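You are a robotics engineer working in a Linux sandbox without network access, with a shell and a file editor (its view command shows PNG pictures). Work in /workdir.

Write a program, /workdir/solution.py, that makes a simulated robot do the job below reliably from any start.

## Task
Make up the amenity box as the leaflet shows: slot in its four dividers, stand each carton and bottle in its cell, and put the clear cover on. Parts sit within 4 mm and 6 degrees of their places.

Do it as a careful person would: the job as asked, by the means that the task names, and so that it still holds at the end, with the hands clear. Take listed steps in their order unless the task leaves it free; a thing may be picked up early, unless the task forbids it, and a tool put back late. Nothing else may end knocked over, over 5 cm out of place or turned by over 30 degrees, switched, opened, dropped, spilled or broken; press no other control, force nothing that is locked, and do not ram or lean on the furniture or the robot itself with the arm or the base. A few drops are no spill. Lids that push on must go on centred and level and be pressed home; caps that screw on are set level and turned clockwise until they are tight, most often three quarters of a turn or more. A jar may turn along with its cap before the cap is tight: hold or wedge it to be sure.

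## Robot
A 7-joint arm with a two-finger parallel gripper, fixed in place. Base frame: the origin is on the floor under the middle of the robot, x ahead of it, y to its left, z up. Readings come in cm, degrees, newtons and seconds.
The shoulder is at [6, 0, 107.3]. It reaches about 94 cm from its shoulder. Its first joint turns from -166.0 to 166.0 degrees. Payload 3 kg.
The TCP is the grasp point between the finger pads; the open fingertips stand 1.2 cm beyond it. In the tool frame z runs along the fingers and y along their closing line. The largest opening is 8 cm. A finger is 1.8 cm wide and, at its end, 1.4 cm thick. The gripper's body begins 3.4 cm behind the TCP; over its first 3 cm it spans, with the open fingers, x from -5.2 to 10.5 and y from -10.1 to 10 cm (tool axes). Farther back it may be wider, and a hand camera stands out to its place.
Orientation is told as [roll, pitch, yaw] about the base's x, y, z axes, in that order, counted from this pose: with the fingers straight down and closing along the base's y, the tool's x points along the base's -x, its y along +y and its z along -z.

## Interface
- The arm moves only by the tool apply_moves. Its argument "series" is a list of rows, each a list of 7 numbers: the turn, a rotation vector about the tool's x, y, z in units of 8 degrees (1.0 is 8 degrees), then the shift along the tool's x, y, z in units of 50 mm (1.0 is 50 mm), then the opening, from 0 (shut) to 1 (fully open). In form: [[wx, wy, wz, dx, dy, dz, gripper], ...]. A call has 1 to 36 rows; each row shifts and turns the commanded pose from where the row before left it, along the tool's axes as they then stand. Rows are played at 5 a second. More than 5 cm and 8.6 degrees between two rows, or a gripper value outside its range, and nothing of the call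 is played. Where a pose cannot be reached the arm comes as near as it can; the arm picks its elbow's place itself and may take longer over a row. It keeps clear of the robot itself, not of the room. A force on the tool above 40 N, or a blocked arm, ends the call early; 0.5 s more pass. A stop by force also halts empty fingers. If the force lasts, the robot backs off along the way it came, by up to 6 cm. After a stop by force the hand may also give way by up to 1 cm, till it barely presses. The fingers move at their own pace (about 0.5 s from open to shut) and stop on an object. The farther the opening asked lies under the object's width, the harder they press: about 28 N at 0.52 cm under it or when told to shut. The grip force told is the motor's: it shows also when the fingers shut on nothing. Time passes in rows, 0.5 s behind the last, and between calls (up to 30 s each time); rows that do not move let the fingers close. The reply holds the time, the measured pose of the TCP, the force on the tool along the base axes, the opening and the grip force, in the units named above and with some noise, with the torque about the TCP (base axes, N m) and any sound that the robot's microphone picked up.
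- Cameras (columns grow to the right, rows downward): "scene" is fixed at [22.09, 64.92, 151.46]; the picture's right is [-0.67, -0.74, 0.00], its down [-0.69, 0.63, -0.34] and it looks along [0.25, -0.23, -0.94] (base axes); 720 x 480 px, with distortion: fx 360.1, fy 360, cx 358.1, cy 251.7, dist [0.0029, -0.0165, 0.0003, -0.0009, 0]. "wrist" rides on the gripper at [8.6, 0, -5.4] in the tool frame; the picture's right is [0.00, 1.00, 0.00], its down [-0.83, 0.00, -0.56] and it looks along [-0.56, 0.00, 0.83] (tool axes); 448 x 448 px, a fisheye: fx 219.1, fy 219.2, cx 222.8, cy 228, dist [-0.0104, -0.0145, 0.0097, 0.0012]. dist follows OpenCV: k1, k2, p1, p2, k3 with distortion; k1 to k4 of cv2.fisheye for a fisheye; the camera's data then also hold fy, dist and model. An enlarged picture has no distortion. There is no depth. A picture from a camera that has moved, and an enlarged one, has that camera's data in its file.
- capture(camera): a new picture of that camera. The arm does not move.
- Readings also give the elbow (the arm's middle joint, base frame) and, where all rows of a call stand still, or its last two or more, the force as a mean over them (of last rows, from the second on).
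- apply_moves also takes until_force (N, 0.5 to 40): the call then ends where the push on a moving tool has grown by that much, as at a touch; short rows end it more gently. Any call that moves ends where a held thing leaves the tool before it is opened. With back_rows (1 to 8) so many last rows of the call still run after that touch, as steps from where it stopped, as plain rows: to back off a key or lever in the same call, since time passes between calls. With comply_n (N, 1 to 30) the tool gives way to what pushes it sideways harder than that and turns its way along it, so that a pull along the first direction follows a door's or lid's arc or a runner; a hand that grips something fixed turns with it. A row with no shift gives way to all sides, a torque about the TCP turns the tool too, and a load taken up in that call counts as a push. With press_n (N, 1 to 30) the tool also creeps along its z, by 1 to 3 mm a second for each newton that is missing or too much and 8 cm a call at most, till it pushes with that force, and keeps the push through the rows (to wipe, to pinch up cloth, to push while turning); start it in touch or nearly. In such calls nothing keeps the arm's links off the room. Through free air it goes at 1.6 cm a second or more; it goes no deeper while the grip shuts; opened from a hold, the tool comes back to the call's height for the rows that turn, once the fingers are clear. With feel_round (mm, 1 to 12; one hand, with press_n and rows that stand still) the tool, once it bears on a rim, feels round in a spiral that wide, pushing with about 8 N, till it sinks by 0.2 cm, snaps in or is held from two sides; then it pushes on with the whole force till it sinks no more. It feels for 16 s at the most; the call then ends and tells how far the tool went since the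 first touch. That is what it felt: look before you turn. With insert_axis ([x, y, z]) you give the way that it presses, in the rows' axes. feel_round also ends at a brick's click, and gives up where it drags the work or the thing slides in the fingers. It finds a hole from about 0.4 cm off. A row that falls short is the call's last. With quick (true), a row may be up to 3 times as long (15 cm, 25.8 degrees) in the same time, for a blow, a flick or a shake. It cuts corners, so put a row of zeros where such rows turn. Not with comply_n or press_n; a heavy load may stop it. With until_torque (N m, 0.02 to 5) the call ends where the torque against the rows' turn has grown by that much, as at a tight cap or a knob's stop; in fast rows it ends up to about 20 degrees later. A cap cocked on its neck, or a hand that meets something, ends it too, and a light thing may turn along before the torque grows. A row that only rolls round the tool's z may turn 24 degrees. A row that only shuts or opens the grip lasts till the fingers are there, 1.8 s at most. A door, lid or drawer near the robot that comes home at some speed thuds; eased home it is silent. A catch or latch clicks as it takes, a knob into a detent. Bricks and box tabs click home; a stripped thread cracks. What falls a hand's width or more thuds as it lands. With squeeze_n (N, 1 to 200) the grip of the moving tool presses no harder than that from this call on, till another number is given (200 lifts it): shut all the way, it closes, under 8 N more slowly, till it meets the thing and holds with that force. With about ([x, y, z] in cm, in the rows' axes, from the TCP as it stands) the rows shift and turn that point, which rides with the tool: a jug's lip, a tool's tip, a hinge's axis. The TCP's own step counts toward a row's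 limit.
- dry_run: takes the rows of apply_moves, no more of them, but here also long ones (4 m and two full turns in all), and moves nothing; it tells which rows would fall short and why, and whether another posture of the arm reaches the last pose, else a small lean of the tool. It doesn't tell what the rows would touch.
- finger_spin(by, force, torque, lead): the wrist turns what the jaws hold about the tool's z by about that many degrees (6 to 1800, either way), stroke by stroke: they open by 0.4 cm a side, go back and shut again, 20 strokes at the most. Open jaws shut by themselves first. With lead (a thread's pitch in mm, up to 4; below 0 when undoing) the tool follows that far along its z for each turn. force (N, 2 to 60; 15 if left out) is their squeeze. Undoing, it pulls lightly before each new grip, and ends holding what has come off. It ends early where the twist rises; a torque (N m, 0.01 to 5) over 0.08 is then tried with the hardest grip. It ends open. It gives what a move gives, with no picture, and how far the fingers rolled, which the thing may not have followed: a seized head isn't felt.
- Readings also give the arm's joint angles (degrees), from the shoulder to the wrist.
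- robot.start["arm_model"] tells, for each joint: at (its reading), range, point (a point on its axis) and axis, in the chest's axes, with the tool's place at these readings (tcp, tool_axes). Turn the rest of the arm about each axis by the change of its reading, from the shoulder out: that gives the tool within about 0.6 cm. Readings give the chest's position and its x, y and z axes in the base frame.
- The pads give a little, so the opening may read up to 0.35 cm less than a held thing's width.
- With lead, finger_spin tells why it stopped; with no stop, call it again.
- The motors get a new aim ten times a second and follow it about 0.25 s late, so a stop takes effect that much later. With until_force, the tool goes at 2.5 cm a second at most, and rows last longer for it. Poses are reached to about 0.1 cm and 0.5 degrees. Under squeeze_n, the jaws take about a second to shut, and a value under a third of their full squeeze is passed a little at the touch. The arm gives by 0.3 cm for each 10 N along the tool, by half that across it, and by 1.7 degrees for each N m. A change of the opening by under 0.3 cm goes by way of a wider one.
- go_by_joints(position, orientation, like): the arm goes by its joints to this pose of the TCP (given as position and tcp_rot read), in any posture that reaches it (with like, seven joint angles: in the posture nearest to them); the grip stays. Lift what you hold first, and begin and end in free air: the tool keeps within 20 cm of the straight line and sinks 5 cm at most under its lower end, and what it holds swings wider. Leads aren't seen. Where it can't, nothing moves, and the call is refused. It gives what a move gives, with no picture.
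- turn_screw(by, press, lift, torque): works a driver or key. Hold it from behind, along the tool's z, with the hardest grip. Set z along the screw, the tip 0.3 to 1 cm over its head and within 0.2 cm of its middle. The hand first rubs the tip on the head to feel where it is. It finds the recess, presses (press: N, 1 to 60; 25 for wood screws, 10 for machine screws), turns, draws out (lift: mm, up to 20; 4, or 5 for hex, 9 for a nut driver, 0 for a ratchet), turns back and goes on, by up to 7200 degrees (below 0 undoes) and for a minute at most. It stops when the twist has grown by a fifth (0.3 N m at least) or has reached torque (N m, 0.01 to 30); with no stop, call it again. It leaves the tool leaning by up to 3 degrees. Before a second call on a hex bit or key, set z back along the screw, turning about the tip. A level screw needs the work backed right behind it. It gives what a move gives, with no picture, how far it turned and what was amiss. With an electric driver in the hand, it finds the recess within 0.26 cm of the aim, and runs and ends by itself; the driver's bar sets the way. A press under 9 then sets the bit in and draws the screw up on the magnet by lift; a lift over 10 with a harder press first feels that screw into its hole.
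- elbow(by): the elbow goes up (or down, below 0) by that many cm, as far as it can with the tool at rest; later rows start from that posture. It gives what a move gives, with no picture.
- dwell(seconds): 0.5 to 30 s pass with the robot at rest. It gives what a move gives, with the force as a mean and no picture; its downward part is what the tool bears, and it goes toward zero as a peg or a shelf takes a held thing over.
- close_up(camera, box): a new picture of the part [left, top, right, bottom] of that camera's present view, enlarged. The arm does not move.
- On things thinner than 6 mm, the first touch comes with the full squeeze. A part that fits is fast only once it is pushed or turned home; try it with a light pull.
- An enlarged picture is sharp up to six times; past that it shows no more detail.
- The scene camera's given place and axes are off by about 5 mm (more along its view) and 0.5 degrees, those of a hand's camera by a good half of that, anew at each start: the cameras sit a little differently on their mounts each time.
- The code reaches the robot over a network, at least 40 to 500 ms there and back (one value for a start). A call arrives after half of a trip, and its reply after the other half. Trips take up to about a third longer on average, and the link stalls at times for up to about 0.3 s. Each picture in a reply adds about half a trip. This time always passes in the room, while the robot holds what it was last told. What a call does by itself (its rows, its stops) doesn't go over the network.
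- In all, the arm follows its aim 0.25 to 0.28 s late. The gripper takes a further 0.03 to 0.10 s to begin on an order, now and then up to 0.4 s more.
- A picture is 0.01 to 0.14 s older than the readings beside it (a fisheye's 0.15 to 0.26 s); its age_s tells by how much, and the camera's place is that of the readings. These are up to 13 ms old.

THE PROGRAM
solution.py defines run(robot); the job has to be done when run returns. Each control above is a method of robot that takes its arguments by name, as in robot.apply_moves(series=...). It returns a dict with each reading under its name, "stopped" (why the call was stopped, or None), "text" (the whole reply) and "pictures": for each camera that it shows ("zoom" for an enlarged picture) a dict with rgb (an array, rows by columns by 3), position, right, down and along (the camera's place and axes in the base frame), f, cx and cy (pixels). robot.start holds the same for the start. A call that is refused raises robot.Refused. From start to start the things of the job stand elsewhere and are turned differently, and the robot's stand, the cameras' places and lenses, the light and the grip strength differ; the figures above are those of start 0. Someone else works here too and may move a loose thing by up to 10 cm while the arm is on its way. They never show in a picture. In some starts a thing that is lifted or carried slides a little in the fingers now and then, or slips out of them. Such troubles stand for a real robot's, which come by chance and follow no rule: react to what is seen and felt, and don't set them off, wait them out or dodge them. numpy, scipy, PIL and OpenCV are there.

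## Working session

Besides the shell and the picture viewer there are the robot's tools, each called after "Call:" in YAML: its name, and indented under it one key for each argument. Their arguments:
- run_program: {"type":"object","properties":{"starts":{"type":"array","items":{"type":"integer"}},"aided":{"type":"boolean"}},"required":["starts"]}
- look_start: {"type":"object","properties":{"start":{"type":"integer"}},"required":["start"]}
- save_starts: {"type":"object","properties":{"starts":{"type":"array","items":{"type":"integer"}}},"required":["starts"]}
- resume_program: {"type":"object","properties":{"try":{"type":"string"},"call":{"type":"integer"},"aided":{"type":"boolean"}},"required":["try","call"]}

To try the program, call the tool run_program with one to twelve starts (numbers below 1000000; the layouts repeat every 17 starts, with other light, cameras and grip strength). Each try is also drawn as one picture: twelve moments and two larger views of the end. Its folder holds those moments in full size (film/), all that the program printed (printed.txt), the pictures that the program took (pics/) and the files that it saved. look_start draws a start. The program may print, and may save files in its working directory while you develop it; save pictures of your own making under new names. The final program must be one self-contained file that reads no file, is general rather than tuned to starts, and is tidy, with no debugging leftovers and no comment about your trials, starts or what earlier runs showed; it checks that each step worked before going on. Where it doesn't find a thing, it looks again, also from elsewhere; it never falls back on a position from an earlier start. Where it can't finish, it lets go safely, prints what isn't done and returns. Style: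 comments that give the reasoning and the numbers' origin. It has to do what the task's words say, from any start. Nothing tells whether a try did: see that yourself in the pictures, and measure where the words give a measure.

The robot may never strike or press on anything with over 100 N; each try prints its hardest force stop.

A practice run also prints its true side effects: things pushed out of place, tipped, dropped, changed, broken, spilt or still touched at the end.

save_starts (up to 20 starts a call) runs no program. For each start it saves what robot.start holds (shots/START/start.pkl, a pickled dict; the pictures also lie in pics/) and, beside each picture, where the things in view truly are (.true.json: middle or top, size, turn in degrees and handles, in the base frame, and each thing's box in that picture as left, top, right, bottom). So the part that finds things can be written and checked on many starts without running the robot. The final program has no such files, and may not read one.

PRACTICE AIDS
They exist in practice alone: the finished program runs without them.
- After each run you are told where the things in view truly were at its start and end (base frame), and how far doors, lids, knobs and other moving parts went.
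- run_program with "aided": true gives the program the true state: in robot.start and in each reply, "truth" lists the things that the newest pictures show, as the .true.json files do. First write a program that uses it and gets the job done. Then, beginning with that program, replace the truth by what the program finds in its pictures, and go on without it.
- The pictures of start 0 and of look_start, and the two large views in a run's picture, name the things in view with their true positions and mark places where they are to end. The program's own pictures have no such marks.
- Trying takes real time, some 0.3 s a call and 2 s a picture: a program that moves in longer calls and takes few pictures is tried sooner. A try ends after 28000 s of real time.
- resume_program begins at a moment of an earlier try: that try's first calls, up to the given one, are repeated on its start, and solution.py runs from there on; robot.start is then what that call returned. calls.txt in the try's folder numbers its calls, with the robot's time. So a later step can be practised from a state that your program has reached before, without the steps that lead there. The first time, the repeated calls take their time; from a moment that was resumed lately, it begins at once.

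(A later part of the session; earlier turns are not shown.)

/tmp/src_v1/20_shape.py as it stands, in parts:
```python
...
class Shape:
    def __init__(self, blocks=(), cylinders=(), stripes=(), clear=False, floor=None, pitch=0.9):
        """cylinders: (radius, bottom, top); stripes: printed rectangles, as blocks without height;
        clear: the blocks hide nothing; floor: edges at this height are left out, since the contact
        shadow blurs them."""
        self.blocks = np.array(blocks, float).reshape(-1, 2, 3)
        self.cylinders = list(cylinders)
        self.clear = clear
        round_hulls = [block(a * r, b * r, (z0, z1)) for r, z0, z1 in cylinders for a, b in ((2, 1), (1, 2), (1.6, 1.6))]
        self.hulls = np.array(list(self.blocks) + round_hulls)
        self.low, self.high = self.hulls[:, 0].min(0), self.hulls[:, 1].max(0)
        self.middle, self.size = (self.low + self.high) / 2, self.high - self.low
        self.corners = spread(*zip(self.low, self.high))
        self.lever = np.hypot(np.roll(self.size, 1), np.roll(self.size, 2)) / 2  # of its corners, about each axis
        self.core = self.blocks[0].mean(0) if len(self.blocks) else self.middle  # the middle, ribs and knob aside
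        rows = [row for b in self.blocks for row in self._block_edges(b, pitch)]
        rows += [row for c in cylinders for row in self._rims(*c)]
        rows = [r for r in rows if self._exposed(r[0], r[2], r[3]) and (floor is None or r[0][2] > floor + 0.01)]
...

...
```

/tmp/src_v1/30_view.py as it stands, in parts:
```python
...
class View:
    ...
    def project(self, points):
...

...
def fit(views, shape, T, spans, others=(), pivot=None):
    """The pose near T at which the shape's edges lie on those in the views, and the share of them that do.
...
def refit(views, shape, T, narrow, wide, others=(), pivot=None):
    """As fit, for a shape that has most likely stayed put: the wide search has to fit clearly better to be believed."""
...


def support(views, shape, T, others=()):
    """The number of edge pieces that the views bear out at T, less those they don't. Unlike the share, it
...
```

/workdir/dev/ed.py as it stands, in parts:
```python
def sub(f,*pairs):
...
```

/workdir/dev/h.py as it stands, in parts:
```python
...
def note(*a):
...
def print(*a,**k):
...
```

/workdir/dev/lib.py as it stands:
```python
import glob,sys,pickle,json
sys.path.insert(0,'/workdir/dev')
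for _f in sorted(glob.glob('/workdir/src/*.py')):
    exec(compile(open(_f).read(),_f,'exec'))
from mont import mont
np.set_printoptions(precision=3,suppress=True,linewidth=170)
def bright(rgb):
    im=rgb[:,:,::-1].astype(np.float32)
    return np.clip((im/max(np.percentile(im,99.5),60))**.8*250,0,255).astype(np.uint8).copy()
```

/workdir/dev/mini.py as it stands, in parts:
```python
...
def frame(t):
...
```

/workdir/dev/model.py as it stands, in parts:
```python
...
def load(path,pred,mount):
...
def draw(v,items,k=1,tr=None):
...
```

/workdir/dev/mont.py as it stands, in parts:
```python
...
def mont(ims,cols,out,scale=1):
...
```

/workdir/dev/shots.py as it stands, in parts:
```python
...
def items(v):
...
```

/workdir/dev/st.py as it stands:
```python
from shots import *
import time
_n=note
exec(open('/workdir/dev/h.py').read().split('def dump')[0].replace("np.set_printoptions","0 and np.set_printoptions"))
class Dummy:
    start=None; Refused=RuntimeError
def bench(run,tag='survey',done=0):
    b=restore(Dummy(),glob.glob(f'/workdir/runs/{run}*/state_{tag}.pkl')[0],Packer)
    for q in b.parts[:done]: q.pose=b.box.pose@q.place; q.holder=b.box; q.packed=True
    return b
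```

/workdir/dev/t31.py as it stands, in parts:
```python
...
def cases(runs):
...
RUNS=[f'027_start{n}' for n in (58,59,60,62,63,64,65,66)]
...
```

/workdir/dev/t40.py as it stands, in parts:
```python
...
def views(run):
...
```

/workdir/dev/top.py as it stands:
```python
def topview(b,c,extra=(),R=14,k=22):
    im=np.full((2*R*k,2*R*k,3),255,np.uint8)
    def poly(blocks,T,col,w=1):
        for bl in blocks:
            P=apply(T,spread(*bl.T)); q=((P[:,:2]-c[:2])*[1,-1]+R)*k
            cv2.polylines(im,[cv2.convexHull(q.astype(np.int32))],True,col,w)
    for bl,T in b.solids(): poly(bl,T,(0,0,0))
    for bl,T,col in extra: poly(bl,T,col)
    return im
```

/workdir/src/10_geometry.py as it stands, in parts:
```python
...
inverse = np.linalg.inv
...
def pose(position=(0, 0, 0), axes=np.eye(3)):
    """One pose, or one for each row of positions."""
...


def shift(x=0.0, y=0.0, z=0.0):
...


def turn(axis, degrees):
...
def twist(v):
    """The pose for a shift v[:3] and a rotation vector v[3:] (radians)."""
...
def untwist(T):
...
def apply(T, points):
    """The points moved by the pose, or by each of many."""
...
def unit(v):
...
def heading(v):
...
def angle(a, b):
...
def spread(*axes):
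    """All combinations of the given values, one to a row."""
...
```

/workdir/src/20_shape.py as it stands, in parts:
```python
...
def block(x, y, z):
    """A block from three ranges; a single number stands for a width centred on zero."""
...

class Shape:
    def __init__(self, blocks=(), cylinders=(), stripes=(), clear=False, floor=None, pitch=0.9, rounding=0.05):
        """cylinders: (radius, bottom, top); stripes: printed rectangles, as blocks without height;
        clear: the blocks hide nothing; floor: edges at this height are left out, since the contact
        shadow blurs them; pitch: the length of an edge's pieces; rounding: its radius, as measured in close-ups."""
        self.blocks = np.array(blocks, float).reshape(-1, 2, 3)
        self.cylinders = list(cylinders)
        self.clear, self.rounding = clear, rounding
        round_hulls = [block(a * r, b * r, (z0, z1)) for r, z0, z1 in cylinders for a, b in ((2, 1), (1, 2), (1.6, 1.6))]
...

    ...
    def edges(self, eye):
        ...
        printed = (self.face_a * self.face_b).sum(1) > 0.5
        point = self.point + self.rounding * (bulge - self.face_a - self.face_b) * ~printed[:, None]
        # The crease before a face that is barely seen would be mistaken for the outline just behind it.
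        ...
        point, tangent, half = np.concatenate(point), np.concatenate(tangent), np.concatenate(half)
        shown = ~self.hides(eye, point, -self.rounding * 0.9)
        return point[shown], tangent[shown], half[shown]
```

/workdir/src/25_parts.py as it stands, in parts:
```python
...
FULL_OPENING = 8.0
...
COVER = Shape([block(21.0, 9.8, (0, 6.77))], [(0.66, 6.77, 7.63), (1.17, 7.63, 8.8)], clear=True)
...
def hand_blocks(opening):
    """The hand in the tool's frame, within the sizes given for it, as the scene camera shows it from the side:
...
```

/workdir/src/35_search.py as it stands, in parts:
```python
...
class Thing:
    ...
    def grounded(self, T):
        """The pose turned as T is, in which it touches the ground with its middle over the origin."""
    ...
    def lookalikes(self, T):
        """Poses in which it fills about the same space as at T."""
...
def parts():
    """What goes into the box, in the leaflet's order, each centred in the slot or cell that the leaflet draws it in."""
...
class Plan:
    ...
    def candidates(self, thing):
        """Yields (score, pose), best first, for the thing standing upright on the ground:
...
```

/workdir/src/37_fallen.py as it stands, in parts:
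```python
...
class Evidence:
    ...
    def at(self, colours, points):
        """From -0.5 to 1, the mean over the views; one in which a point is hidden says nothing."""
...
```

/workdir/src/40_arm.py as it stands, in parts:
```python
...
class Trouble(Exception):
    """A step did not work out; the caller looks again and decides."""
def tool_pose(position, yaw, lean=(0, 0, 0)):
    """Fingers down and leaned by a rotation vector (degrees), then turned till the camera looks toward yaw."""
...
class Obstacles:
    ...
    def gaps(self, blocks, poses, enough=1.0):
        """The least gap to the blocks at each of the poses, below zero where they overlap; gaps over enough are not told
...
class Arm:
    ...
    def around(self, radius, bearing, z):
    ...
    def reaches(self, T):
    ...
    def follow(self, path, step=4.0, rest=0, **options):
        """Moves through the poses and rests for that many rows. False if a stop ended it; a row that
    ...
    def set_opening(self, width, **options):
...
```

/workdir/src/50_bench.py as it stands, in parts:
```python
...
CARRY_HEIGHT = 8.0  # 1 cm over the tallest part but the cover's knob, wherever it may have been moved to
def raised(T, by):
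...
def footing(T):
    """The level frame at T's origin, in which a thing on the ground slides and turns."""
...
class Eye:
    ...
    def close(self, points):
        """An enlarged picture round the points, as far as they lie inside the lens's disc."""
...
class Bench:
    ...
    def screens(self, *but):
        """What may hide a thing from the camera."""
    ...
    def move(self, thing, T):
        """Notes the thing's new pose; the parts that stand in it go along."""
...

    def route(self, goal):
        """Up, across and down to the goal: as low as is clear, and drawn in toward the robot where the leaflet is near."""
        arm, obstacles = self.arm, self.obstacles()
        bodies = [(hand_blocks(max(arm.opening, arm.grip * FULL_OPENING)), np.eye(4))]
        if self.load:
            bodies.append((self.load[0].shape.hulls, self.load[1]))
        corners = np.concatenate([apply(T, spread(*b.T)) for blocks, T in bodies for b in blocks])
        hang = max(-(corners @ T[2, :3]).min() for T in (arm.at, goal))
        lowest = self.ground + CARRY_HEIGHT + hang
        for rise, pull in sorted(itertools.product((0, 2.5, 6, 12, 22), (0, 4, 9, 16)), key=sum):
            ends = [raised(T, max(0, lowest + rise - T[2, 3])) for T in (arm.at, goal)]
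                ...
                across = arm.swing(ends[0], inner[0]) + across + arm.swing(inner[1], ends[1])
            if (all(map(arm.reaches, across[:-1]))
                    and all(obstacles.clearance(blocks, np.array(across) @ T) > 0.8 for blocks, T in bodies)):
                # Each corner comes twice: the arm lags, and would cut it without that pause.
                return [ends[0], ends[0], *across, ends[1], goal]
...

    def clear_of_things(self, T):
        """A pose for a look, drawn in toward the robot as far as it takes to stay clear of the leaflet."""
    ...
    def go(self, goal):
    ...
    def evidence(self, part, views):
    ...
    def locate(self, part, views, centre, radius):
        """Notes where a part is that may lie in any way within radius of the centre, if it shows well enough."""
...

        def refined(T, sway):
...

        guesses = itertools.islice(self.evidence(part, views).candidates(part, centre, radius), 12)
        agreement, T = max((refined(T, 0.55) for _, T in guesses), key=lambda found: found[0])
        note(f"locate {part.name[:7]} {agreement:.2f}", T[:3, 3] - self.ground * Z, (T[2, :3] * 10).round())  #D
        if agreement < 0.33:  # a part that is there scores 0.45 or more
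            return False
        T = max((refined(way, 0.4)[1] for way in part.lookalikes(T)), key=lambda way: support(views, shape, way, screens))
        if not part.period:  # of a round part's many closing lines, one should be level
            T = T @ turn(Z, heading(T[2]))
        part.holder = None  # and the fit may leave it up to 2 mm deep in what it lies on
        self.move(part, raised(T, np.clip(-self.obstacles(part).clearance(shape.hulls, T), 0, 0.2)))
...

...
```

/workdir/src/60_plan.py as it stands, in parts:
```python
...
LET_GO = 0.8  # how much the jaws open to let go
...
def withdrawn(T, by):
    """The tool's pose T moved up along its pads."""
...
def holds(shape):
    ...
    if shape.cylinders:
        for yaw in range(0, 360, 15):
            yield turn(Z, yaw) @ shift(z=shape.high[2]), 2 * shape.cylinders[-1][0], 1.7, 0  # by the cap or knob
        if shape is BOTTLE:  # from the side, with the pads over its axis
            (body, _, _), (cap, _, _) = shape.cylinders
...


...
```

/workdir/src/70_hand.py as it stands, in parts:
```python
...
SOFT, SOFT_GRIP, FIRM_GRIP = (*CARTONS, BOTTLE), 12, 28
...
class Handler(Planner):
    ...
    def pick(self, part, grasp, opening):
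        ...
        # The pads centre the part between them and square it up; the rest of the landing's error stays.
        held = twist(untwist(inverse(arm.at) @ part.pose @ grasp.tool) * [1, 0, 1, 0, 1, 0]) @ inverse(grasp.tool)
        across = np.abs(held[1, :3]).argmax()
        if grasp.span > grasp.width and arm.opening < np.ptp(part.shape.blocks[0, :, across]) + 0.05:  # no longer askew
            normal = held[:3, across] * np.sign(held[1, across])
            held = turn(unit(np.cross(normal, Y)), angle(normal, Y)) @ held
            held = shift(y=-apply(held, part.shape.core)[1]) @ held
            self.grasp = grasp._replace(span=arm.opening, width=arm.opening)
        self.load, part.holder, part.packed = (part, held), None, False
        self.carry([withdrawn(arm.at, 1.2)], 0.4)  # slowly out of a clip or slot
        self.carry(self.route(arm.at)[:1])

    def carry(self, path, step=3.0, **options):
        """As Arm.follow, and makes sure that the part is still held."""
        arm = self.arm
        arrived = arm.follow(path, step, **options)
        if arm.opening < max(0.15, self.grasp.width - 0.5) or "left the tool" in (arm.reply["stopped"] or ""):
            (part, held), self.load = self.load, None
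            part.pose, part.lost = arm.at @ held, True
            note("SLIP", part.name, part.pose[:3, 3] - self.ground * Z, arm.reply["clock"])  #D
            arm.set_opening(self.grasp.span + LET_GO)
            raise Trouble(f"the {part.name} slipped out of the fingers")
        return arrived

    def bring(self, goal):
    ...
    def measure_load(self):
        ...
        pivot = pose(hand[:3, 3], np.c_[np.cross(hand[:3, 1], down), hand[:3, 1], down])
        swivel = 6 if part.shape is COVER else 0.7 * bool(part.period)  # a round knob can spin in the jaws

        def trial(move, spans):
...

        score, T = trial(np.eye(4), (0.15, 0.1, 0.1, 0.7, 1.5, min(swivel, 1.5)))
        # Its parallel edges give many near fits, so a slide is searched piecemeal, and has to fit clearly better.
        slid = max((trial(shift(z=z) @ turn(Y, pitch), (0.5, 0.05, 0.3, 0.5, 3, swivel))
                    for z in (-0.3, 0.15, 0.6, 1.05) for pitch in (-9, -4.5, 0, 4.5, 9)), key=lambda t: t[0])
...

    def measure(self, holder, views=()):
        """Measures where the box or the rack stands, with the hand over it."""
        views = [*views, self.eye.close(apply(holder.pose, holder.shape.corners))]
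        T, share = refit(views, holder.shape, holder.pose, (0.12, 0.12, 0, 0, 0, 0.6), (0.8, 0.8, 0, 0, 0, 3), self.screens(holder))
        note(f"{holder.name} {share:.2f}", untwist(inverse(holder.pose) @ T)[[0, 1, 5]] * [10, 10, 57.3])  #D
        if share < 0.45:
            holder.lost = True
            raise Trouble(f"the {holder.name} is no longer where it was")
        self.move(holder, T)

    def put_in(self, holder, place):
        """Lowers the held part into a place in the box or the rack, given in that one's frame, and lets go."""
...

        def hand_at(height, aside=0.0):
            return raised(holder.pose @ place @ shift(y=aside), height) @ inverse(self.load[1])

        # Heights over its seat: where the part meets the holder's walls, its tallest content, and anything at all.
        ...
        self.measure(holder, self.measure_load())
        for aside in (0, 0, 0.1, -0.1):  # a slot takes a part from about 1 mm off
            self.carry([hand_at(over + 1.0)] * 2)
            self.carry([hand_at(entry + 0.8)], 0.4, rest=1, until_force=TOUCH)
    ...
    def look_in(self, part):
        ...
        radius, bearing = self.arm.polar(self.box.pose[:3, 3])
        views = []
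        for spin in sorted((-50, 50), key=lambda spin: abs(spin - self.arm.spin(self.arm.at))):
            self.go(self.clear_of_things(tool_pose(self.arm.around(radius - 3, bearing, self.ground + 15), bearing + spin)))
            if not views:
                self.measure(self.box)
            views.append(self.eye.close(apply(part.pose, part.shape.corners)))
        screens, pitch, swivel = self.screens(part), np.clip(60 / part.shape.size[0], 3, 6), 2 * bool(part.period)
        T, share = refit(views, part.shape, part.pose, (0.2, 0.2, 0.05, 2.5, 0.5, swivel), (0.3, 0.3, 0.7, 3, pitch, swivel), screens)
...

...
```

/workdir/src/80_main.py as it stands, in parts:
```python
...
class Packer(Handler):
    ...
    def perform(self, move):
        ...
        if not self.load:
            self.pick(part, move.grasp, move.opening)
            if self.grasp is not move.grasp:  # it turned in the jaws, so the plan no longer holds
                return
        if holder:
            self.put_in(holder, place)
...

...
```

```bash
cd /workdir && cat dev/ed.py && python3 - <<'P'
import sys; sys.path.insert(0,'dev')
from ed import sub
# rounding back to a constant
sub('src/20_shape.py',
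'''class Shape:
    def __init__(self, blocks=(), cylinders=(), stripes=(), clear=False, floor=None, pitch=0.9, rounding=0.05):''',
'''class Shape:
    ROUNDING = 0.05  # the radius of every edge, as measured in close-ups

    def __init__(self, blocks=(), cylinders=(), stripes=(), clear=False, floor=None, pitch=0.9):''',
'''shadow blurs them; pitch: the length of an edge's pieces; rounding: its radius, as measured in close-ups."""''',
'''shadow blurs them; pitch: the length of an edge's pieces."""''',
'''self.clear, self.rounding = clear, rounding''','''self.clear = clear''',
'''self.point + self.rounding *''','''self.point + self.ROUNDING *''',
'''-self.rounding * 0.9''','''-self.ROUNDING * 0.9''')

# cover: closing line along its length
sub('src/60_plan.py',
'''        for yaw in range(0, 360, 15):
            yield turn(Z, yaw) @ shift(z=shape.high[2]), 2 * shape.cylinders[-1][0], 1.7, 0  # by the cap or knob
''','''        for yaw in range(0, 360, 15):  # by the cap or knob; the camera sees past the cover only if that hangs crosswise
            cost = 3 * abs(np.cos(np.radians(yaw))) * (shape is COVER)
            yield turn(Z, yaw) @ shift(z=shape.high[2]), 2 * shape.cylinders[-1][0], 1.7, cost
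''')

sub('src/70_hand.py',
'''        held = twist(untwist(inverse(arm.at) @ part.pose @ grasp.tool) * [1, 0, 1, 0, 1, 0]) @ inverse(grasp.tool)
        across = np.abs(held[1, :3]).argmax()
        if grasp.span > grasp.width and arm.opening < np.ptp(part.shape.blocks[0, :, across]) + 0.05:  # no longer askew
            normal = held[:3, across] * np.sign(held[1, across])
            held = turn(unit(np.cross(normal, Y)), angle(normal, Y)) @ held
            held = shift(y=-apply(held, part.shape.core)[1]) @ held
            self.grasp = grasp._replace(span=arm.opening, width=arm.opening)
        self.load, part.holder, part.packed = (part, held), None, False
        self.carry([withdrawn(arm.at, 1.2)], 0.4)  # slowly out of a clip or slot
        self.carry(self.route(arm.at)[:1])

    def carry(self, path, step=3.0, **options):
        """As Arm.follow, and makes sure that the part is still held."""
        arm = self.arm
        arrived = arm.follow(path, step, **options)
        if arm.opening < max(0.15, self.grasp.width - 0.5) or "left the tool" in (arm.reply["stopped"] or ""):
            (part, held), self.load = self.load, None
            part.pose, part.lost = arm.at @ held, True
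            note("SLIP", part.name, part.pose[:3, 3] - self.ground * Z, arm.reply["clock"])  #D
            arm.set_opening(self.grasp.span + LET_GO)
            raise Trouble(f"the {part.name} slipped out of the fingers")
        return arrived
''','''        held = twist(untwist(inverse(arm.at) @ part.pose @ grasp.tool) * [1, 0, 1, 0, 1, 0]) @ inverse(grasp.tool)
        self.load, part.holder, part.packed = (part, held), None, False
        self.carry([withdrawn(arm.at, 1.2)], 0.4)  # slowly out of a clip or slot
        self.carry([raised(arm.at, max(0, self.travel_height(arm.at) - arm.at[2, 3]))])

    def carry(self, path, step=3.0, **options):
        """As Arm.follow, and makes sure that the part is still held as it was."""
        arm, (part, held), grasp = self.arm, self.load, self.grasp
        arrived = arm.follow(path, step, **options)
        if arm.opening < max(0.15, grasp.width - 0.5) or "left the tool" in (arm.reply["stopped"] or ""):
            part.pose, part.lost, self.load = arm.at @ held, True, None
            note("SLIP", part.name, part.pose[:3, 3] - self.ground * Z, arm.reply["clock"])  #D
            arm.set_opening(grasp.span + LET_GO)
            raise Trouble(f"the {part.name} slipped out of the fingers")
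        across = np.abs(held[1, :3]).argmax()
        if grasp.span > grasp.width and arm.opening < np.ptp(part.shape.blocks[0, :, across]) + 0.05:
            normal = held[:3, across] * np.sign(held[1, across])
            held = turn(unit(np.cross(normal, Y)), angle(normal, Y)) @ held
            self.load = part, shift(y=-apply(held, part.shape.core)[1]) @ held
            self.grasp = grasp._replace(span=arm.opening, width=arm.opening)
            raise Trouble(f"the {part.name} turned square in the jaws")
        return arrived
''',
'''        swivel = 6 if part.shape is COVER else 0.7 * bool(part.period)  # a round knob can spin in the jaws
''','''        # The pads fix a flat part's heading. The cover's could change, but it showed better on the dresser than it does here.
        swivel, most = (0, 6) if part.shape is COVER else [0.7 * bool(part.period)] * 2
''',
'''0.7, 1.5, min(swivel, 1.5)))''','''0.7, 1.5, swivel))''',
'''(0.5, 0.05, 0.3, 0.5, 3, swivel))''','''(0.5, 0.05, 0.3, 0.5, 3, most))''',
'''        views = [*views, self.eye.close(apply(holder.pose, holder.shape.corners))]
        T, share = refit(views, holder.shape, holder.pose, (0.12, 0.12, 0, 0, 0, 0.6), (0.8, 0.8, 0, 0, 0, 3), self.screens(holder))
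        note(f"{holder.name} {share:.2f}", untwist(inverse(holder.pose) @ T)[[0, 1, 5]] * [10, 10, 57.3])  #D
        if share < 0.45:
''','''        views, cover = [*views, self.eye.close(apply(holder.pose, holder.shape.corners))], self.parts[-1]
        if holder is cover.holder or self.load and self.load[0] is cover:
            # Through the cover the box is too faint to be measured. The contents tell whether it has stayed put:
            # then about 0.7 of their edges show, and 1 cm off only 0.4.
            shares = [fit(views, p.shape, p.pose, (0.15, 0.1, 0, 1, 0, 0.3), self.screens(p))[1] for p in self.parts if p.shape in SOFT]
            T, share, least = holder.pose, np.mean(shares), 0.53
        else:
            T, share = refit(views, holder.shape, holder.pose, (0.12, 0.12, 0, 0, 0, 0.6), (0.8, 0.8, 0, 0, 0, 3), self.screens(holder))
            least = 0.45
        note(f"{holder.name} {share:.2f}", untwist(inverse(holder.pose) @ T)[[0, 1, 5]] * [10, 10, 57.3])  #D
        if share < least:
''',
'''        def hand_at(height, aside=0.0):
            return raised(holder.pose @ place @ shift(y=aside), height) @ inverse(self.load[1])
''','''        def hand_at(height, aside=np.eye(4)):
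            return raised(holder.pose @ place @ aside, height) @ inverse(self.load[1])
''',
'''        for aside in (0, 0, 0.1, -0.1):  # a slot takes a part from about 1 mm off
''','''        play = 0.2 if part.shape is COVER else 0.1  # how far off a part may be and still go in
        nudges = [shift(y=play), turn(Z, 5 * play), shift(x=play)]  # the turn moves the ends of a long part as far
        for aside in (np.eye(4), np.eye(4), *[way for nudge in nudges for way in (nudge, inverse(nudge))]):
''',
'''        views = []
        for spin in sorted((-50, 50), key=lambda spin: abs(spin - self.arm.spin(self.arm.at))):
            self.go(self.clear_of_things(tool_pose(self.arm.around(radius - 3, bearing, self.ground + 15), bearing + spin)))
            if not views:
                self.measure(self.box)
            views.append(self.eye.close(apply(part.pose, part.shape.corners)))
''','''        views, whole = [], []
        for spin in sorted((-50, 50), key=lambda spin: abs(spin - self.arm.spin(self.arm.at))):
            self.go(self.clear_of_things(tool_pose(self.arm.around(radius - 3, bearing, self.ground + 15), bearing + spin)))
            whole = self.measure(self.box, whole)
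            views.append(self.eye.close(apply(part.pose, part.shape.corners)))
''',
'''            raise Trouble(f"the {holder.name} is no longer where it was")
        self.move(holder, T)
''','''            raise Trouble(f"the {holder.name} is no longer where it was")
        self.move(holder, T)
        return views
''',
'''"""Measures where the box or the rack stands, with the hand over it."""''',
'''"""Measures where the box or the rack stands, in the views and a new one. Returns them all."""''')

sub('src/80_main.py',
'''            self.pick(part, move.grasp, move.opening)
            if self.grasp is not move.grasp:  # it turned in the jaws, so the plan no longer holds
                return
''','''            self.pick(part, move.grasp, move.opening)
''')

sub('src/50_bench.py',
'''    def route(self, goal):
        """Up, across and down to the goal: as low as is clear, and drawn in toward the robot where the leaflet is near."""
        arm, obstacles = self.arm, self.obstacles()
        bodies = [(hand_blocks(max(arm.opening, arm.grip * FULL_OPENING)), np.eye(4))]
        if self.load:
            bodies.append((self.load[0].shape.hulls, self.load[1]))
        corners = np.concatenate([apply(T, spread(*b.T)) for blocks, T in bodies for b in blocks])
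        hang = max(-(corners @ T[2, :3]).min() for T in (arm.at, goal))
        lowest = self.ground + CARRY_HEIGHT + hang
        for rise, pull''','''    def bodies(self):
        """The blocks of the hand and of its load, each with its pose in the tool's frame."""
        hand = hand_blocks(max(self.arm.opening, self.arm.grip * FULL_OPENING)), np.eye(4)
        return [hand, (self.load[0].shape.hulls, self.load[1])] if self.load else [hand]

    def travel_height(self, hand):
        """The least height of the TCP for moving across, with the hand turned as given."""
        corners = np.concatenate([apply(T, spread(*b.T)) for blocks, T in self.bodies() for b in blocks])
        return self.ground + CARRY_HEIGHT - (corners @ hand[2, :3]).min()

    def route(self, goal):
        """Up, across and down to the goal: as low as is clear, and drawn in toward the robot where the leaflet is near."""
        arm, obstacles, bodies = self.arm, self.obstacles(), self.bodies()
        lowest = max(map(self.travel_height, (arm.at, goal)))

        def clearance(hands):
            return min(obstacles.clearance(blocks, np.array(hands) @ T) for blocks, T in bodies)

        least = np.clip(clearance([arm.at, goal]) - 0.1, 0.1, 0.8)  # the way need not be wider than its ends
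        for rise, pull''',
'''            if (all(map(arm.reaches, across[:-1]))
                    and all(obstacles.clearance(blocks, np.array(across) @ T) > 0.8 for blocks, T in bodies)):
''','''            if all(map(arm.reaches, across[:-1])) and clearance(across) > least:
''')
P
```

```text
def sub(f,*pairs):
    f='/workdir/'+f; s=open(f).read()
    for a,b in zip(pairs[::2],pairs[1::2]):
        assert a in s,(f,a); s=s.replace(a,b)
    open(f,'w').write(s)
```

```bash
cd /workdir && python3 - <<'P'
import sys; sys.path.insert(0,'dev')
from ed import sub
sub('src/50_bench.py',
'''        lowest = max(map(self.travel_height, (arm.at, goal)))

        def clearance(hands):
            return min(obstacles.clearance(blocks, np.array(hands) @ T) for blocks, T in bodies)

        least = np.clip(clearance([arm.at, goal]) - 0.1, 0.1, 0.8)  # the way need not be wider than its ends
''','''        lowest = max(map(self.travel_height, (arm.at, goal)))
''',
'''            if all(map(arm.reaches, across[:-1])) and clearance(across) > least:
''','''            way = np.reshape(across[:-1], (-1, 4, 4))  # its ends are given, however narrow
            if arm.reaches(way).all() and all((obstacles.gaps(blocks, way @ T) > 0.8).all() for blocks, T in bodies):
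''')
P
cat > /tmp/t.py <<'P'
import sys; sys.path.insert(0,'/workdir/dev')
from st import *
b=bench('030_start74')
print(len(b.route(b.arm.at)), len(b.route(raised(b.arm.at,1))), len(b.route(shift(5,-30,0)@b.arm.at)))
P
cd dev && python3 /tmp/t.py; cat t34.py | head -40; ls t*.py | tr '\n' ' '
```

```text
# offline: plan the recovery of each recorded drop
from t31 import *
import lib
def desc(b,m):
    A=m.part.pose@m.grasp.tool; B=m.berth.pose@m.grasp.tool
    f=lambda T:f'{lean_of(T)[1]:.0f}/{lean_of(T)[0]:.0f}@{b.arm.spin(T):.0f}'
    return f"{m.part.name[:5]} {'ROUGH '*int(m.grasp.span>m.grasp.width)}w{m.grasp.span:.1f} x{m.grasp.tool[0,3]:.0f} {f(A)}>{f(B)} {m.berth.holder.name if m.berth.holder else 'd%.0f'%gap(m.part.pose,m.berth.pose)[0]} up{'xyz'[np.abs(m.berth.pose[2,:3]).argmax()]}"
def solve(b,p):
    out=[]
    for _ in range(6):
        try: m=b.next_move(p)
        except Trouble: out.append('NONE'); break
        out.append(desc(b,m)); m.part.pose=m.berth.pose; m.part.holder=m.berth.holder
        if m.grasp.span>m.grasp.width and not m.berth.holder:
            r=max([r for _,r in p.rests() if np.ptp(apply(r,p.shape.corners)[:,1])>1],key=lambda r:r[2,:3]@p.pose[2,:3]); c=apply(p.pose,p.shape.core); A=p.pose[:3,:3]@r[:3,:3].T
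            p.pose=shift(*c[:2],b.ground)@turn(Z,heading(A[:,0]))@r
        if m.berth.holder is b.box: break
    return out
if __name__=='__main__':
  lib.note=lambda *a:0
  F='/tmp/loc.pkl'; C=pickle.load(open(F,'rb')) if os.path.exists(F) else {}
  for run,b,k,p,V,tr in cases(RUNS):
    if sys.argv[1:] and f'{run[-2:]}:{k}' not in sys.argv: continue
    if (run,k) not in C: C[run,k]=b.locate(p,V,np.r_[apply(p.pose,p.shape.middle)[:2],b.ground],18); pickle.dump(C,open(F,'wb'))
    a,T=C[run,k]
    if T is None or (T[2,2]>.99 and T[2,3]<80.3): continue
    T=raised(T,np.clip(-b.obstacles(p).clearance(p.shape.hulls,T),0,.2)); p.pose,p.lost,p.holder=T,False,None
    t0=time.time(); o=solve(b,p); print(run[-2:],k,f'{time.time()-t0:.0f}s',' | '.join(o),flush=True)
t1.py t10.py t11.py t12.py t13.py t14.py t15.py t16.py t17.py t18.py t19.py t2.py t20.py t21.py t22.py t23.py t24.py t25.py t26.py t27.py t28.py t3.py t30.py t31.py t32.py t33.py t34.py t35.py t36.py t37.py t38.py t4.py t40.py t41.py t42.py t43.py t44.py t45.py t46.py t47.py t48.py t5.py t6.py t7.py t8.py t9.py top.py Traceback (most recent call last):
  File "/tmp/t.py", line 4, in <module>
    print(len(b.route(b.arm.at)), len(b.route(raised(b.arm.at,1))), len(b.route(shift(5,-30,0)@b.arm.at)))
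                                                                        ~~~~~~~^^^^^^^^^^^^^^^^^^^^^^^^^
  File "/workdir/src/50_bench.py", line 121, in route
    raise Trouble("there is no clear way for the hand")
lib.Trouble: there is no clear way for the hand
```

```bash
cd /workdir/dev && cat t31.py; echo ------; cat t33.py; echo -----; cat t44.py; echo ----; cat e13.py
```

```text
from st import *
import os
def cases(runs):
    for run in runs:
        S=shots(run); D=pickle.load(open(glob.glob(f'/workdir/runs/{run}*/drops.pkl')[0],'rb')); b=bench(run)
        for k,T,tags in D:
            V=[S[int(t)] for t in tags]
            for t,(P,h) in zip((b.leaflet,b.box,b.rack,*b.parts),V[0].raw['things']):
                t.lost=P is None; t.pose=P if P is not None else t.pose; t.holder=h and getattr(b,h)
            p=b.parts[k]; p.pose=T
            nm={0:'plain',1:'grooved',2:'short',3:'short',4:'dental',5:'dental',6:'shower',7:'sewing',8:'lotion',9:'lotion',10:'cover'}[k]
            tr={json.dumps(x) for v in V for x in v.raw['truth'] if nm in x['name']}
            yield run,b,k,p,V,[json.loads(x) for x in tr]
RUNS=[f'027_start{n}' for n in (58,59,60,62,63,64,65,66)]
if __name__=='__main__':
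  for run,b,k,p,V,tr in cases(RUNS[:int(sys.argv[1])]):
    t0=time.time(); T,half=b.top
    known=[(Shape([block(2*half[0],2*half[1],(-5,0))],pitch=50),T,('wood',))]+[(t.shape,t.pose,() if t in (b.leaflet,b.parts[10]) else t.colours) for t in b.standing([p])]
    E=Evidence(V,known); t1=time.time()
    c=np.r_[apply(p.pose,p.shape.middle)[:2],b.ground]
    C=list(itertools.islice(E.candidates(p,c,18),4)); t2=time.time()
    s,T=C[0]; m=apply(T,p.shape.middle); x=min(tr,key=lambda x:np.linalg.norm(m-x['centre'])) if tr else None
    print(run[-2:],p.name[:9],f'{t1-t0:.1f} {t2-t1:.1f}',np.round([c[0] for c in C],2),T[2,:3].round(2),x and ((m-x['centre']).round(1),x['tilt']))
------
from lib import *
S,out=pickle.load(open('/workdir/runs/028_start0/dry.pkl','rb'))
seen=set()
for B,n,r in out:
    k=r['text'][:25]
    if k not in seen and len(seen)<4: seen.add(k); print(r)
def wrist(T):
    z=T[:3,2]; back=T[:3,3]-20.7*z-S; f=unit(back*[1,1,0])
    for _ in range(4):
        u=unit(f-(f@z)*z); W=back-8.8*u; d=np.linalg.norm(W); side=unit(np.cross(Z,W))
        f=Rotation.from_rotvec(side*(np.arccos(np.clip((d*d+476)/(78.56*d),-1,1))+np.radians(12.1))).apply(W/d)
    n=unit(np.cross(f,z)); j5=np.degrees(np.arctan2(np.cross(side,n)@f,side@n))
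    return j5,angle(f,z),wrap(np.degrees(np.arctan2(np.cross(u,-T[:3,0])@-z,u@-T[:3,0]))-45)+45,d
rows=[]
for B,n,r in out:
    ok='short' not in r['text'] or 'no row' in r['text'].lower()
    y,l=yaw_and_lean(B); rows.append((ok,*wrist(B),wrap(y-45-45)+45,l[1],np.linalg.norm((B[:3,3]-S)[:2]),r['text']))
pickle.dump(rows,open('/tmp/rows.pkl','wb'))
print(len(rows),sum(r[0] for r in rows))
-----
from t43 import *
from top import *
import top; vars(top).update({k:v for k,v in globals().items() if k!='__name__'})
ims=[]
for a in sys.argv[1:]:
    run,k=a.split(':'); k=int(k); b=full(glob.glob(f'/workdir/runs/*start{run}/state_survey.pkl')[-1].split('/')[-2])
    for q in b.parts[:k]: q.pose=b.box.pose@q.place; q.holder=b.box; q.packed=True
    p=b.parts[k]; t0=time.time()
    R=tk=tk2=b.rough_takes(p)
    print(a,'polar',np.round(b.arm.polar(p.pose[:3,3])),'rel',round(wrap(heading(p.pose[:3,0])-b.arm.polar(p.pose[:3,3])[1],180)),'square',len(b.takes(p,square_grasps(p.shape))),'rough',len(R),len(tk),len(tk2),f'{time.time()-t0:.1f}s')
    for c,g,o in tk2[:3]: print(f'   {c:.1f} own {g.cost:.1f} span {g.span:.1f} o {o:.1f}',g.tool[:3,3].round(1),lean_of(p.pose@g.tool).round(),'yaw',wrap(yaw_of(g.tool),180).round(),'stretch',b.arm.stretch(p.pose@g.tool).round(1))
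    ex=[(p.shape.hulls,p.pose,(0,0,255))]+[(hand_blocks(o),p.pose@g.tool,(255,0,0)) for c,g,o in tk2[:1]]
    ex.append((np.array([block(2*b.top[1][0],2*b.top[1][1],1)]),b.top[0],(0,160,0)))
    ims.append(topview(b,p.pose[:3,3],ex,R=22,k=9))
mont(ims,4,'/workdir/dev/a.png')
----
# injected drops: each part of DROPS is let go once on its way, and then has to be recovered
def topple(b,p,frac):
    arm=b.arm; m=b.next_move(p)
    if m.part is not p: return
    b.pick(p,m.grasp,m.opening); held=b.load[1]
    path=b.route(raised(m.berth.pose,6)@inverse(held)); path=path[:int(frac*(len(path)-2))+1]
    path=path+[shift(z=-1)@path[-1]@turn(X,TILT*R.choice([-1,1]))]
    rows=[r for r,_ in arm.rows(path,3)][:30]; arm.play(rows+arm.still(1)); arm.set_opening(m.grasp.span+1.5)
    p.pose,p.lost,b.load=arm.at@held,True,None
R=np.random.default_rng(5); TILT=25
def run(robot):
    global R
    R=np.random.default_rng(int(robot.start['pictures']['scene']['f']*1000))
    b=Packer(Counted(robot)); arm=b.arm
    try:
        b.prepare()
        for k in ORDER:
            p=b.parts[k]
            if k in DROPS and not p.lost:
                try:
                    if plan:=b.plan_dragging(): b.drag_box(*plan)
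                    topple(b,p,R.uniform(0,.6))
                except Trouble as e: print('topple',e)
            ok=b.pack(p)
            if not ok:
                print('FAILED',p.name)
                if b.load: b.unload()
                if p.lost: b.attempt(b.search,p)
        b.overview(arm.polar(b.box.pose[:3,3])[1])
    except Trouble as e:
        print('TROUBLE',e); b.eye.wide()
    finally: dump()
```

```bash
cd /workdir && python3 - <<'P'
import sys; sys.path.insert(0,'dev')
from ed import sub
sub('src/50_bench.py',
'''        guesses = itertools.islice(self.evidence(part, views).candidates(part, centre, radius), 12)
''','''        def flat(T):
            up = max(np.r_[T[:3, :3].T, -T[:3, :3].T], key=lambda axis: axis[2])
            T = shift(*apply(T, shape.core)[:2], self.ground) @ part.grounded(turn(unit(np.cross(up, Z)), angle(up, Z)) @ T)
            return fit(views, shape, T, (0.5, 0.5, 0, 0, 0, part.swivel(T, 0.5)), screens, footing(T @ shift(*shape.core)))[0]

        guesses = itertools.islice(self.evidence(part, views).candidates(part, centre, radius), 12)
''',
'''        T = max((refined(way, 0.4)[1] for way in part.lookalikes(T)), key=lambda way: support(views, shape, way, screens))
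        if not part.period:  # of a round part's many closing lines, one should be level
            T = T @ turn(Z, heading(T[2]))
''','''        ways = [refined(way, 0.4)[1] for way in part.lookalikes(T)]
        if not part.period:  # of a round part's many closing lines, one should be level
            ways = [T @ turn(Z, heading(T[2])) for T in ways]
        # Most falls end flat on the dresser; with half the freedoms, such a pose may fit a little worse and still win.
        options = [(1.0, T) for T in ways] + [(1.15, flat(T)) for T in ways]
        note("   sup", np.round([support(views, shape, T, screens) for _, T in options]))  #D
        T = max(options, key=lambda option: option[0] * support(views, shape, option[1], screens))[1]
''')
P
cd dev && cat > t49.py <<'P'
from t31 import *
import lib
L=[]
lib.note=lambda *a:L.append(a)
import builtins
def go(name,b,p,V,c,r,tr):
    L.clear(); t0=time.time(); ok=b.locate(p,V,c,r)
    if not ok: builtins.print(name,p.name[:8],'NOT',L[0][0]); return
    T=p.pose; m=apply(T,p.shape.middle); x=min(tr,key=lambda x:np.linalg.norm(m-x['centre'])) if tr else None
    builtins.print(name,p.name[:8],L[0][0][-4:],L[1][1].astype(int),T[2,:3].round(2),x and ((m-x['centre']).round(1),x['tilt']),flush=True)
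Bench.locate.__globals__['note']=lambda *a:L.append(a)
for run,b,k,p,V,tr in cases(RUNS[int(sys.argv[1])::4]):
    go(run[-2:],b,p,V,np.r_[apply(p.pose,p.shape.middle)[:2],b.ground],18,tr)
P
nproc; for i in 0 1 2 3; do OMP_NUM_THREADS=1 python3 t49.py $i > /tmp/o$i.txt 2>&1 & done; wait; cat /tmp/o[0-3].txt | sed 's/  */ /g; s/array//'
```

```text
2
58 right sh 0.64 [33 33 22 22 0 0 0 0] [-0.46 -0.89 0.02] (([0. , 0. , 0.1]), 90)
58 sewing k 0.65 [101 71 4 8 100 70 1 4] [-0. -0. 1.] (([0., 0., 0.]), 0)
58 blue den 0.76 [207 116 203 111] [-0. -0. 1.] (([0., 0., 0.]), 0)
58 shower c 0.72 [108 79 38 35 107 78 5 1] [0. 0. 1.] (([-0., -0., 0.]), 0)
58 left bot 0.49 [82 30 81 32] [1. 0. 0.] (([0. , 0.1, 0. ]), 90)
58 cover 0.55 [173 131] [-0. 0.01 1. ] (([ 0., -0., -0.]), 0)
63 left sho 0.61 [44 44 21 20 0 0 0 0] [-0.66 -0.75 0.01] (([0.1, 0.1, 0.2]), 90)
63 shower c 0.77 [107 78 16 13 106 77 -1 4] [0. 0. 1.] (([0.1, 0.1, 0. ]), 0)
63 left bot 0.57 [88 39 87 11] [ 0. -0. 1.] (([0. , 0.1, 0.1]), 0)
63 sewing k 0.59 [87 63 16 9 86 62 9 14] [ 0. -0. 1.] (([0. , 0.1, 0. ]), 0)
63 cover 0.59 [185 140] [ 0. -0. 1.] (([0. , 0.1, 0. ]), 0)
59 right sh 0.60 [78 78 60 60 79 79 50 50] [ 0. -1. -0.] (([ 0.1, -0. , 0. ]), 90)
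59 green de 0.66 [106 147 67 100] [-0.02 -1. -0.01] (([ 0. , 0.1, -0.1]), 90)
59 sewing k 0.70 [105 75 -1 0 4 5 10 10] [0. 0. 1.] (([0.1, 0.1, 0. ]), 0)
59 left bot 0.56 [79 36 79 29] [ 1. -0. -0.] (([0.1, 0.1, 0. ]), 90)
59 blue den 0.79 [239 145 240 145] [-0. 0. 1.] (([0.1, 0. , 0. ]), 0)
64 grooved 0.52 [109 66 108 59 0 0 0 1] [ 0.28 0.96 -0.01] (([-0.8, 0.5, -0.1]), 89)
64 green de 0.46 [33 75 22 14] [-0.06 0.97 0.24] (([-0.1, 0. , 0.5]), 88)
64 sewing k 0.71 [ 82 63 -18 0 2 -4 -6 -8] [-0. 0.88 -0.47] (([-0.1, -0.1, 0.1]), 117)
64 left bot NOT locate left bo 0.12
64 shower c 0.72 [101 72 25 27 101 71 -5 1] [-0. 0. 1.] (([-0.1, -0. , 0. ]), 0)
64 cover 0.60 [192 164] [ 0. -0.01 1. ] (([-0., -0., -0.]), 0)
60 right sh 0.60 [56 56 49 49 4 4 6 7] [0.01 1. 0. ] (([-0., 0., -0.]), 90)
60 left bot 0.56 [83 34 82 4] [ 0. -0. 1.] (([-0.1, 0. , 0.1]), 0)
60 green de 0.76 [236 142 234 142] [ 0. -0. 1.] (([0., 0., 0.]), 0)
60 sewing k 0.38 [30 27 -2 2 63 75 9 3] [ 0. -1. -0.] (([-0. , 0. , 0.1]), 90)
60 blue den 0.79 [215 123 213 121] [-0. 0. 1.] (([-0., 0., 0.]), 0)
60 cover 0.56 [169 132] [ 0. -0. 1.] (([-0., -0., 0.]), 0)
65 grooved 0.63 [123 98 124 97 0 0 0 0] [-0. 0.97 0.25] (([-0., -0., -0.]), 106)
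65 left bot 0.56 [85 27 85 9] [ 0. -0. 1.] (([-0. , 0. , 0.1]), 0)
65 green de 0.73 [221 123 218 122] [-0. -0. 1.] (([-0. , 0.1, 0. ]), 0)
65 sewing k 0.56 [77 50 4 15 12 16 12 10] [-0. 0. 1.] (([ 0.2, -0.1, -0.1]), 0)
65 shower c 0.76 [109 80 16 35 108 79 1 10] [-0. 0. 1.] (([-0., 0., 0.]), 0)
65 cover 0.59 [199 175] [-0. -0. 1.] (([-0., -0., 0.]), 0)
62 grooved 0.54 [ 89 131 88 99 32 49 34 41] [-0. -0.01 1. ] (([ 0., -0., 0.]), 0)
62 green de 0.76 [226 134 224 132] [-0. 0. 1.] (([ 0., -0., 0.]), 0)
62 blue den 0.76 [213 123 212 122] [0. 0. 1.] (([-0.1, -0. , 0. ]), 0)
62 sewing k 0.71 [62 90 13 6 61 90 17 22] [-0. -0. 1.] (([-0., 0., 0.]), 0)
62 left bot 0.55 [82 30 80 6] [ 0. -0. 1.] (([ 0. , -0.1, 0.1]), 0)
62 cover 0.51 [173 -16] [-0. 0.39 0.92] (([-0.1, -0.1, -0. ]), 23)
66 left sho 0.69 [57 57 47 47 13 14 13 12] [0. 0. 1.] (([-0.1, 0. , 0. ]), 0)
66 left bot 0.34 [ 1 -3 -4 -5] [ 0.96 -0. -0.28] (([-6.2, 26.4, 2.1]), 90)
66 shower c 0.75 [109 79 30 31 105 76 -1 3] [-0. 0. 1.] (([-0.1, 0. , 0. ]), 0)
66 green de 0.77 [127 91 127 91] [ 0. 1. -0.] (([ 0., -0., 0.]), 90)
66 blue den 0.74 [201 108 197 104] [-0. 0. 1.] (([0., 0., 0.]), 0)
66 cover 0.53 [145 -74] [ 0.01 -0.4 0.92] (([-0. , 0. , 0.1]), 23)
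```

```bash
cd /workdir/dev && cat > t50.py <<'P'
from t31 import *
C=[]
for run,b,k,p,V,tr in cases(RUNS):
    if k==10 and tr and tr[0]['tilt']==0:
        x=tr[0]; T=shift(*x['centre'][:2],b.ground)@turn(Z,x['yaw']); C.append((run,b,p,V,T,b.screens(p)))
def hollow(L,W,H,w):
    return Shape([block(L,W,(H-w,H))]+[block(L,(s*W/2,s*(W/2-w)),(0,H-w)) for s in(1,-1)]+[block((s*L/2,s*(L/2-w)),W-2*w,(0,H-w)) for s in(1,-1)],COVER.cylinders,clear=True)
M={'now':COVER}
for L,W,H in ((21.1,9.9,6.8),(21.2,10,6.8),(21.2,10,6.9),(21.0,9.8,6.87)): M[L,W,H]=Shape([block(L,W,(0,H))],COVER.cylinders,clear=True)
for L,W,H,w in ((21.1,9.9,6.8,.3),(21.2,10,6.85,.3),(21.0,9.8,6.8,.2)): M[L,W,H,w]=hollow(L,W,H,w)
for n,sh in M.items():
    out=[]
    for run,b,p,V,T,scr in C:
        F,s=fit(V,sh,T,(.3,.3,0,0,0,1.5),scr); G,s2=fit(V,sh,F,(.2,.2,.2,1,1,1),scr)
        out.append((s,s2,support(V,sh,F,scr),support(V,sh,G,scr),(G[2,3]-b.ground)*10,*np.abs(untwist(inverse(T)@F)[[0,1,5]]*[10,10,57.3])))
    print(n,np.mean(out,0).round(2),flush=True)
P
python3 t50.py
```

```text
29 now [  0.59   0.63 148.08 184.29  -1.58   0.55   0.43   0.41]
29 (21.1, 9.9, 6.8) [  0.56   0.63 125.48 181.56  -1.95   0.48   0.37   0.37]
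29 (21.2, 10, 6.8) [  0.52   0.59  92.17 151.72  -2.14   0.31   0.44   0.33]
29 (21.2, 10, 6.9) [  0.5    0.58  73.28 144.13  -2.26   0.41   0.45   0.42]
29 (21.0, 9.8, 6.87) [  0.57   0.64 133.3  191.05  -2.02   0.64   0.58   0.36]
29 (21.1, 9.9, 6.8, 0.3) [  0.55   0.58 149.68 187.94  -1.43   0.27   0.44   0.3 ]
29 (21.2, 10, 6.85, 0.3) [  0.51   0.55 110.1  160.    -1.91   0.23   0.5    0.24]
29 (21.0, 9.8, 6.8, 0.2) [  0.57   0.6  168.18 206.01  -1.39   0.43   0.44   0.31]
```

```bash
cd /workdir/dev && python3 - <<'P'
s=open('t50.py').read()
a=s.index("M={"); b=s.index("for n,sh in")
s=s[:a]+'''M={}
for L,W,H in ((21.0,9.8,6.6),(21.1,9.9,6.6),(20.9,9.7,6.7)): M[L,W,H]=Shape([block(L,W,(0,H))],COVER.cylinders,clear=True)
for L,W,H,w in ((21.0,9.8,6.6,.2),(21.1,9.9,6.65,.25),(21.1,9.9,6.65,.15),(21.0,9.8,6.7,.3),(21.2,10,6.6,.3),(20.9,9.7,6.7,.2)): M[L,W,H,w]=hollow(L,W,H,w)
'''+s[b:]
open('t50.py','w').write(s)
P
python3 t50.py
python3 - <<'P'
from t31 import *
for run,b,k,p,V,tr in cases(RUNS[:1]):
    if k==10:
        x=tr[0]; T=shift(*x['centre'][:2],b.ground)@turn(Z,x['yaw']); print(x,b.ground)
        ims=[]
        for v in V[:2]:
            px=v.project(apply(T,COVER.corners)); lo=np.clip(px.min(0)-10,0,447).astype(int); hi=np.clip(px.max(0)+10,0,447).astype(int)
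            for it in ([],[(COVER,T)]):
                im=draw(v,it,2.5); ims.append(im[int(lo[1]*2.5):int(hi[1]*2.5),int(lo[0]*2.5):int(hi[0]*2.5)])
        mont(ims,2,'/workdir/dev/a.png')
P
```

```text
29 (21.0, 9.8, 6.6) [  0.59   0.61 152.86 166.29  -1.08   0.37   0.38   0.38]
29 (21.1, 9.9, 6.6) [  0.59   0.61 149.04 170.51  -1.     0.26   0.4    0.3 ]
29 (20.9, 9.7, 6.7) [  0.58   0.6  149.28 165.    -1.16   0.58   0.58   0.49]
29 (21.0, 9.8, 6.6, 0.2) [  0.58   0.58 181.31 191.71  -0.76   0.3    0.4    0.31]
29 (21.1, 9.9, 6.65, 0.25) [  0.57   0.59 179.77 199.02  -0.83   0.24   0.42   0.29]
29 (21.1, 9.9, 6.65, 0.15) [  0.57   0.61 180.34 217.4   -1.43   0.38   0.37   0.35]
29 (21.0, 9.8, 6.7, 0.3) [  0.57   0.58 174.83 190.76  -0.76   0.39   0.4    0.41]
29 (21.2, 10, 6.6, 0.3) [  0.55   0.56 158.65 169.18  -0.63   0.25   0.43   0.24]
29 (20.9, 9.7, 6.7, 0.2) [  0.56   0.57 169.51 182.31  -0.71   0.42   0.44   0.46]
29 {'name': 'clear cover', 'centre': [13.3, 79.4, 84.4], 'size': [21.2, 10.0, 8.8], 'yaw': 44.0, 'tilt'
```

View /workdir/dev/a.png

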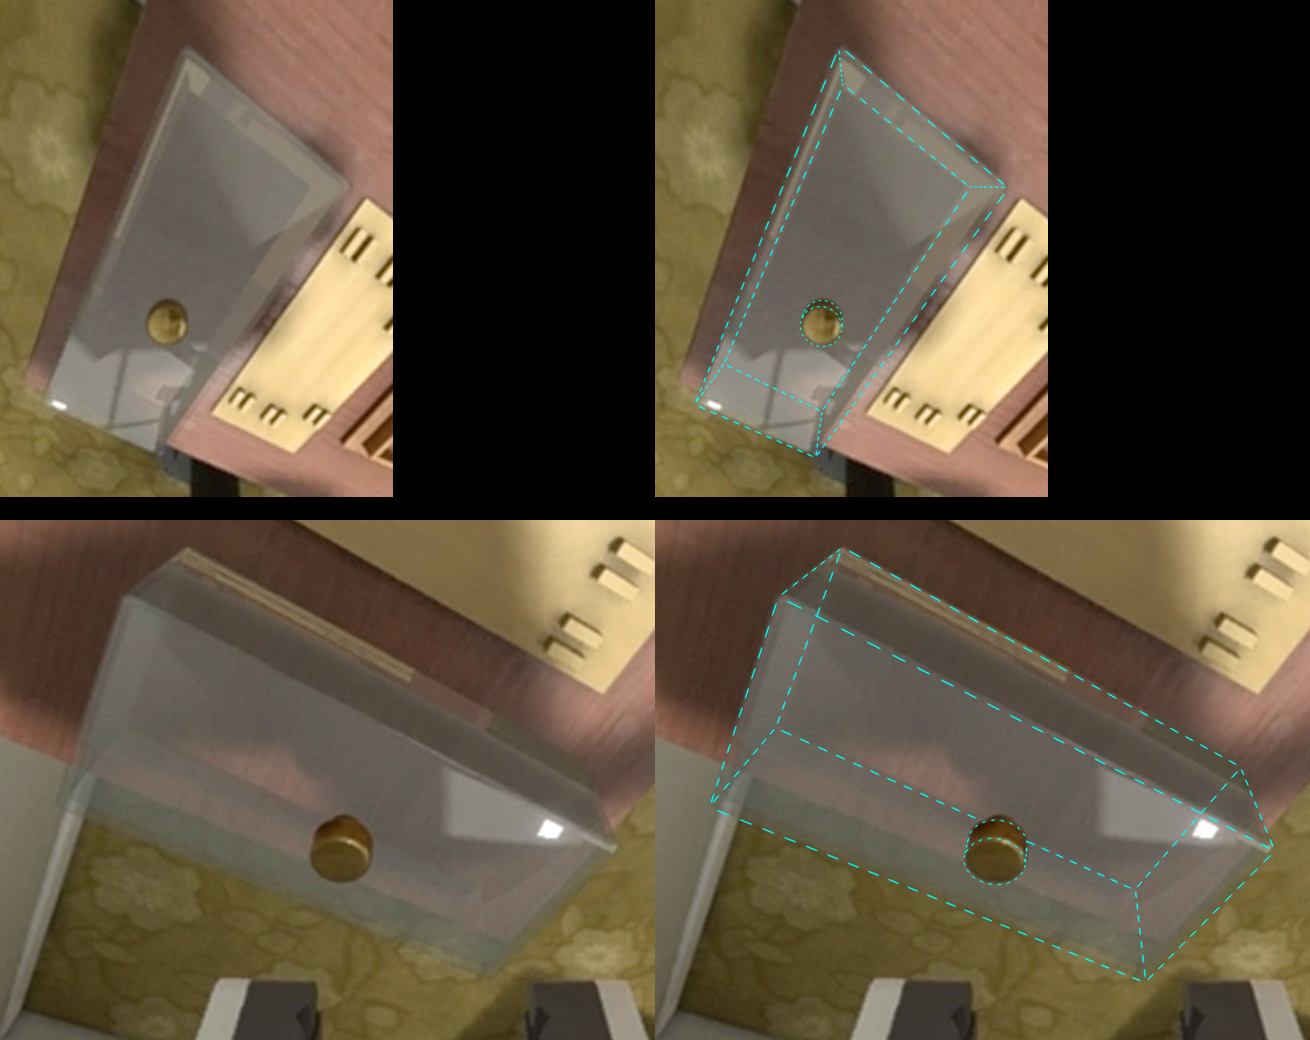

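```bash
cd /workdir && python3 - <<'P'
import sys; sys.path.insert(0,'dev')
from ed import sub
sub('src/50_bench.py',
'''        options = [(1.0, T) for T in ways] + [(1.15, flat(T)) for T in ways]
        note("   sup", np.round([support(views, shape, T, screens) for _, T in options]))  #D
        T = max(options, key=lambda option: option[0] * support(views, shape, option[1], screens))[1]
''','''        options = [(bonus * support(views, shape, T, screens), T) for way in ways for bonus, T in ((1, way), (1.15, flat(way)))]
        note("   sup", np.round([o[0] for o in options]))  #D
        pieces, T = max(options, key=lambda option: option[0])
        if pieces < 15:  # even a short divider has over 30, and a chance likeness next to none
            return False
''','''        if agreement < 0.33:  # a part that is there scores 0.45 or more''','''        if agreement < 0.25:  # a part that is there scores about 0.4 or more''')
P
cat > /tmp/cfg.py <<'P'
ORDER=[0,1,2,3]; DROPS=[0,1,2,3]
P
dev/build.sh dev/h.py /tmp/cfg.py dev/e13.py; echo $((85%17)) $((87%17)) $((90%17)) $((93%17))
```

```text
0 2 5 8
```

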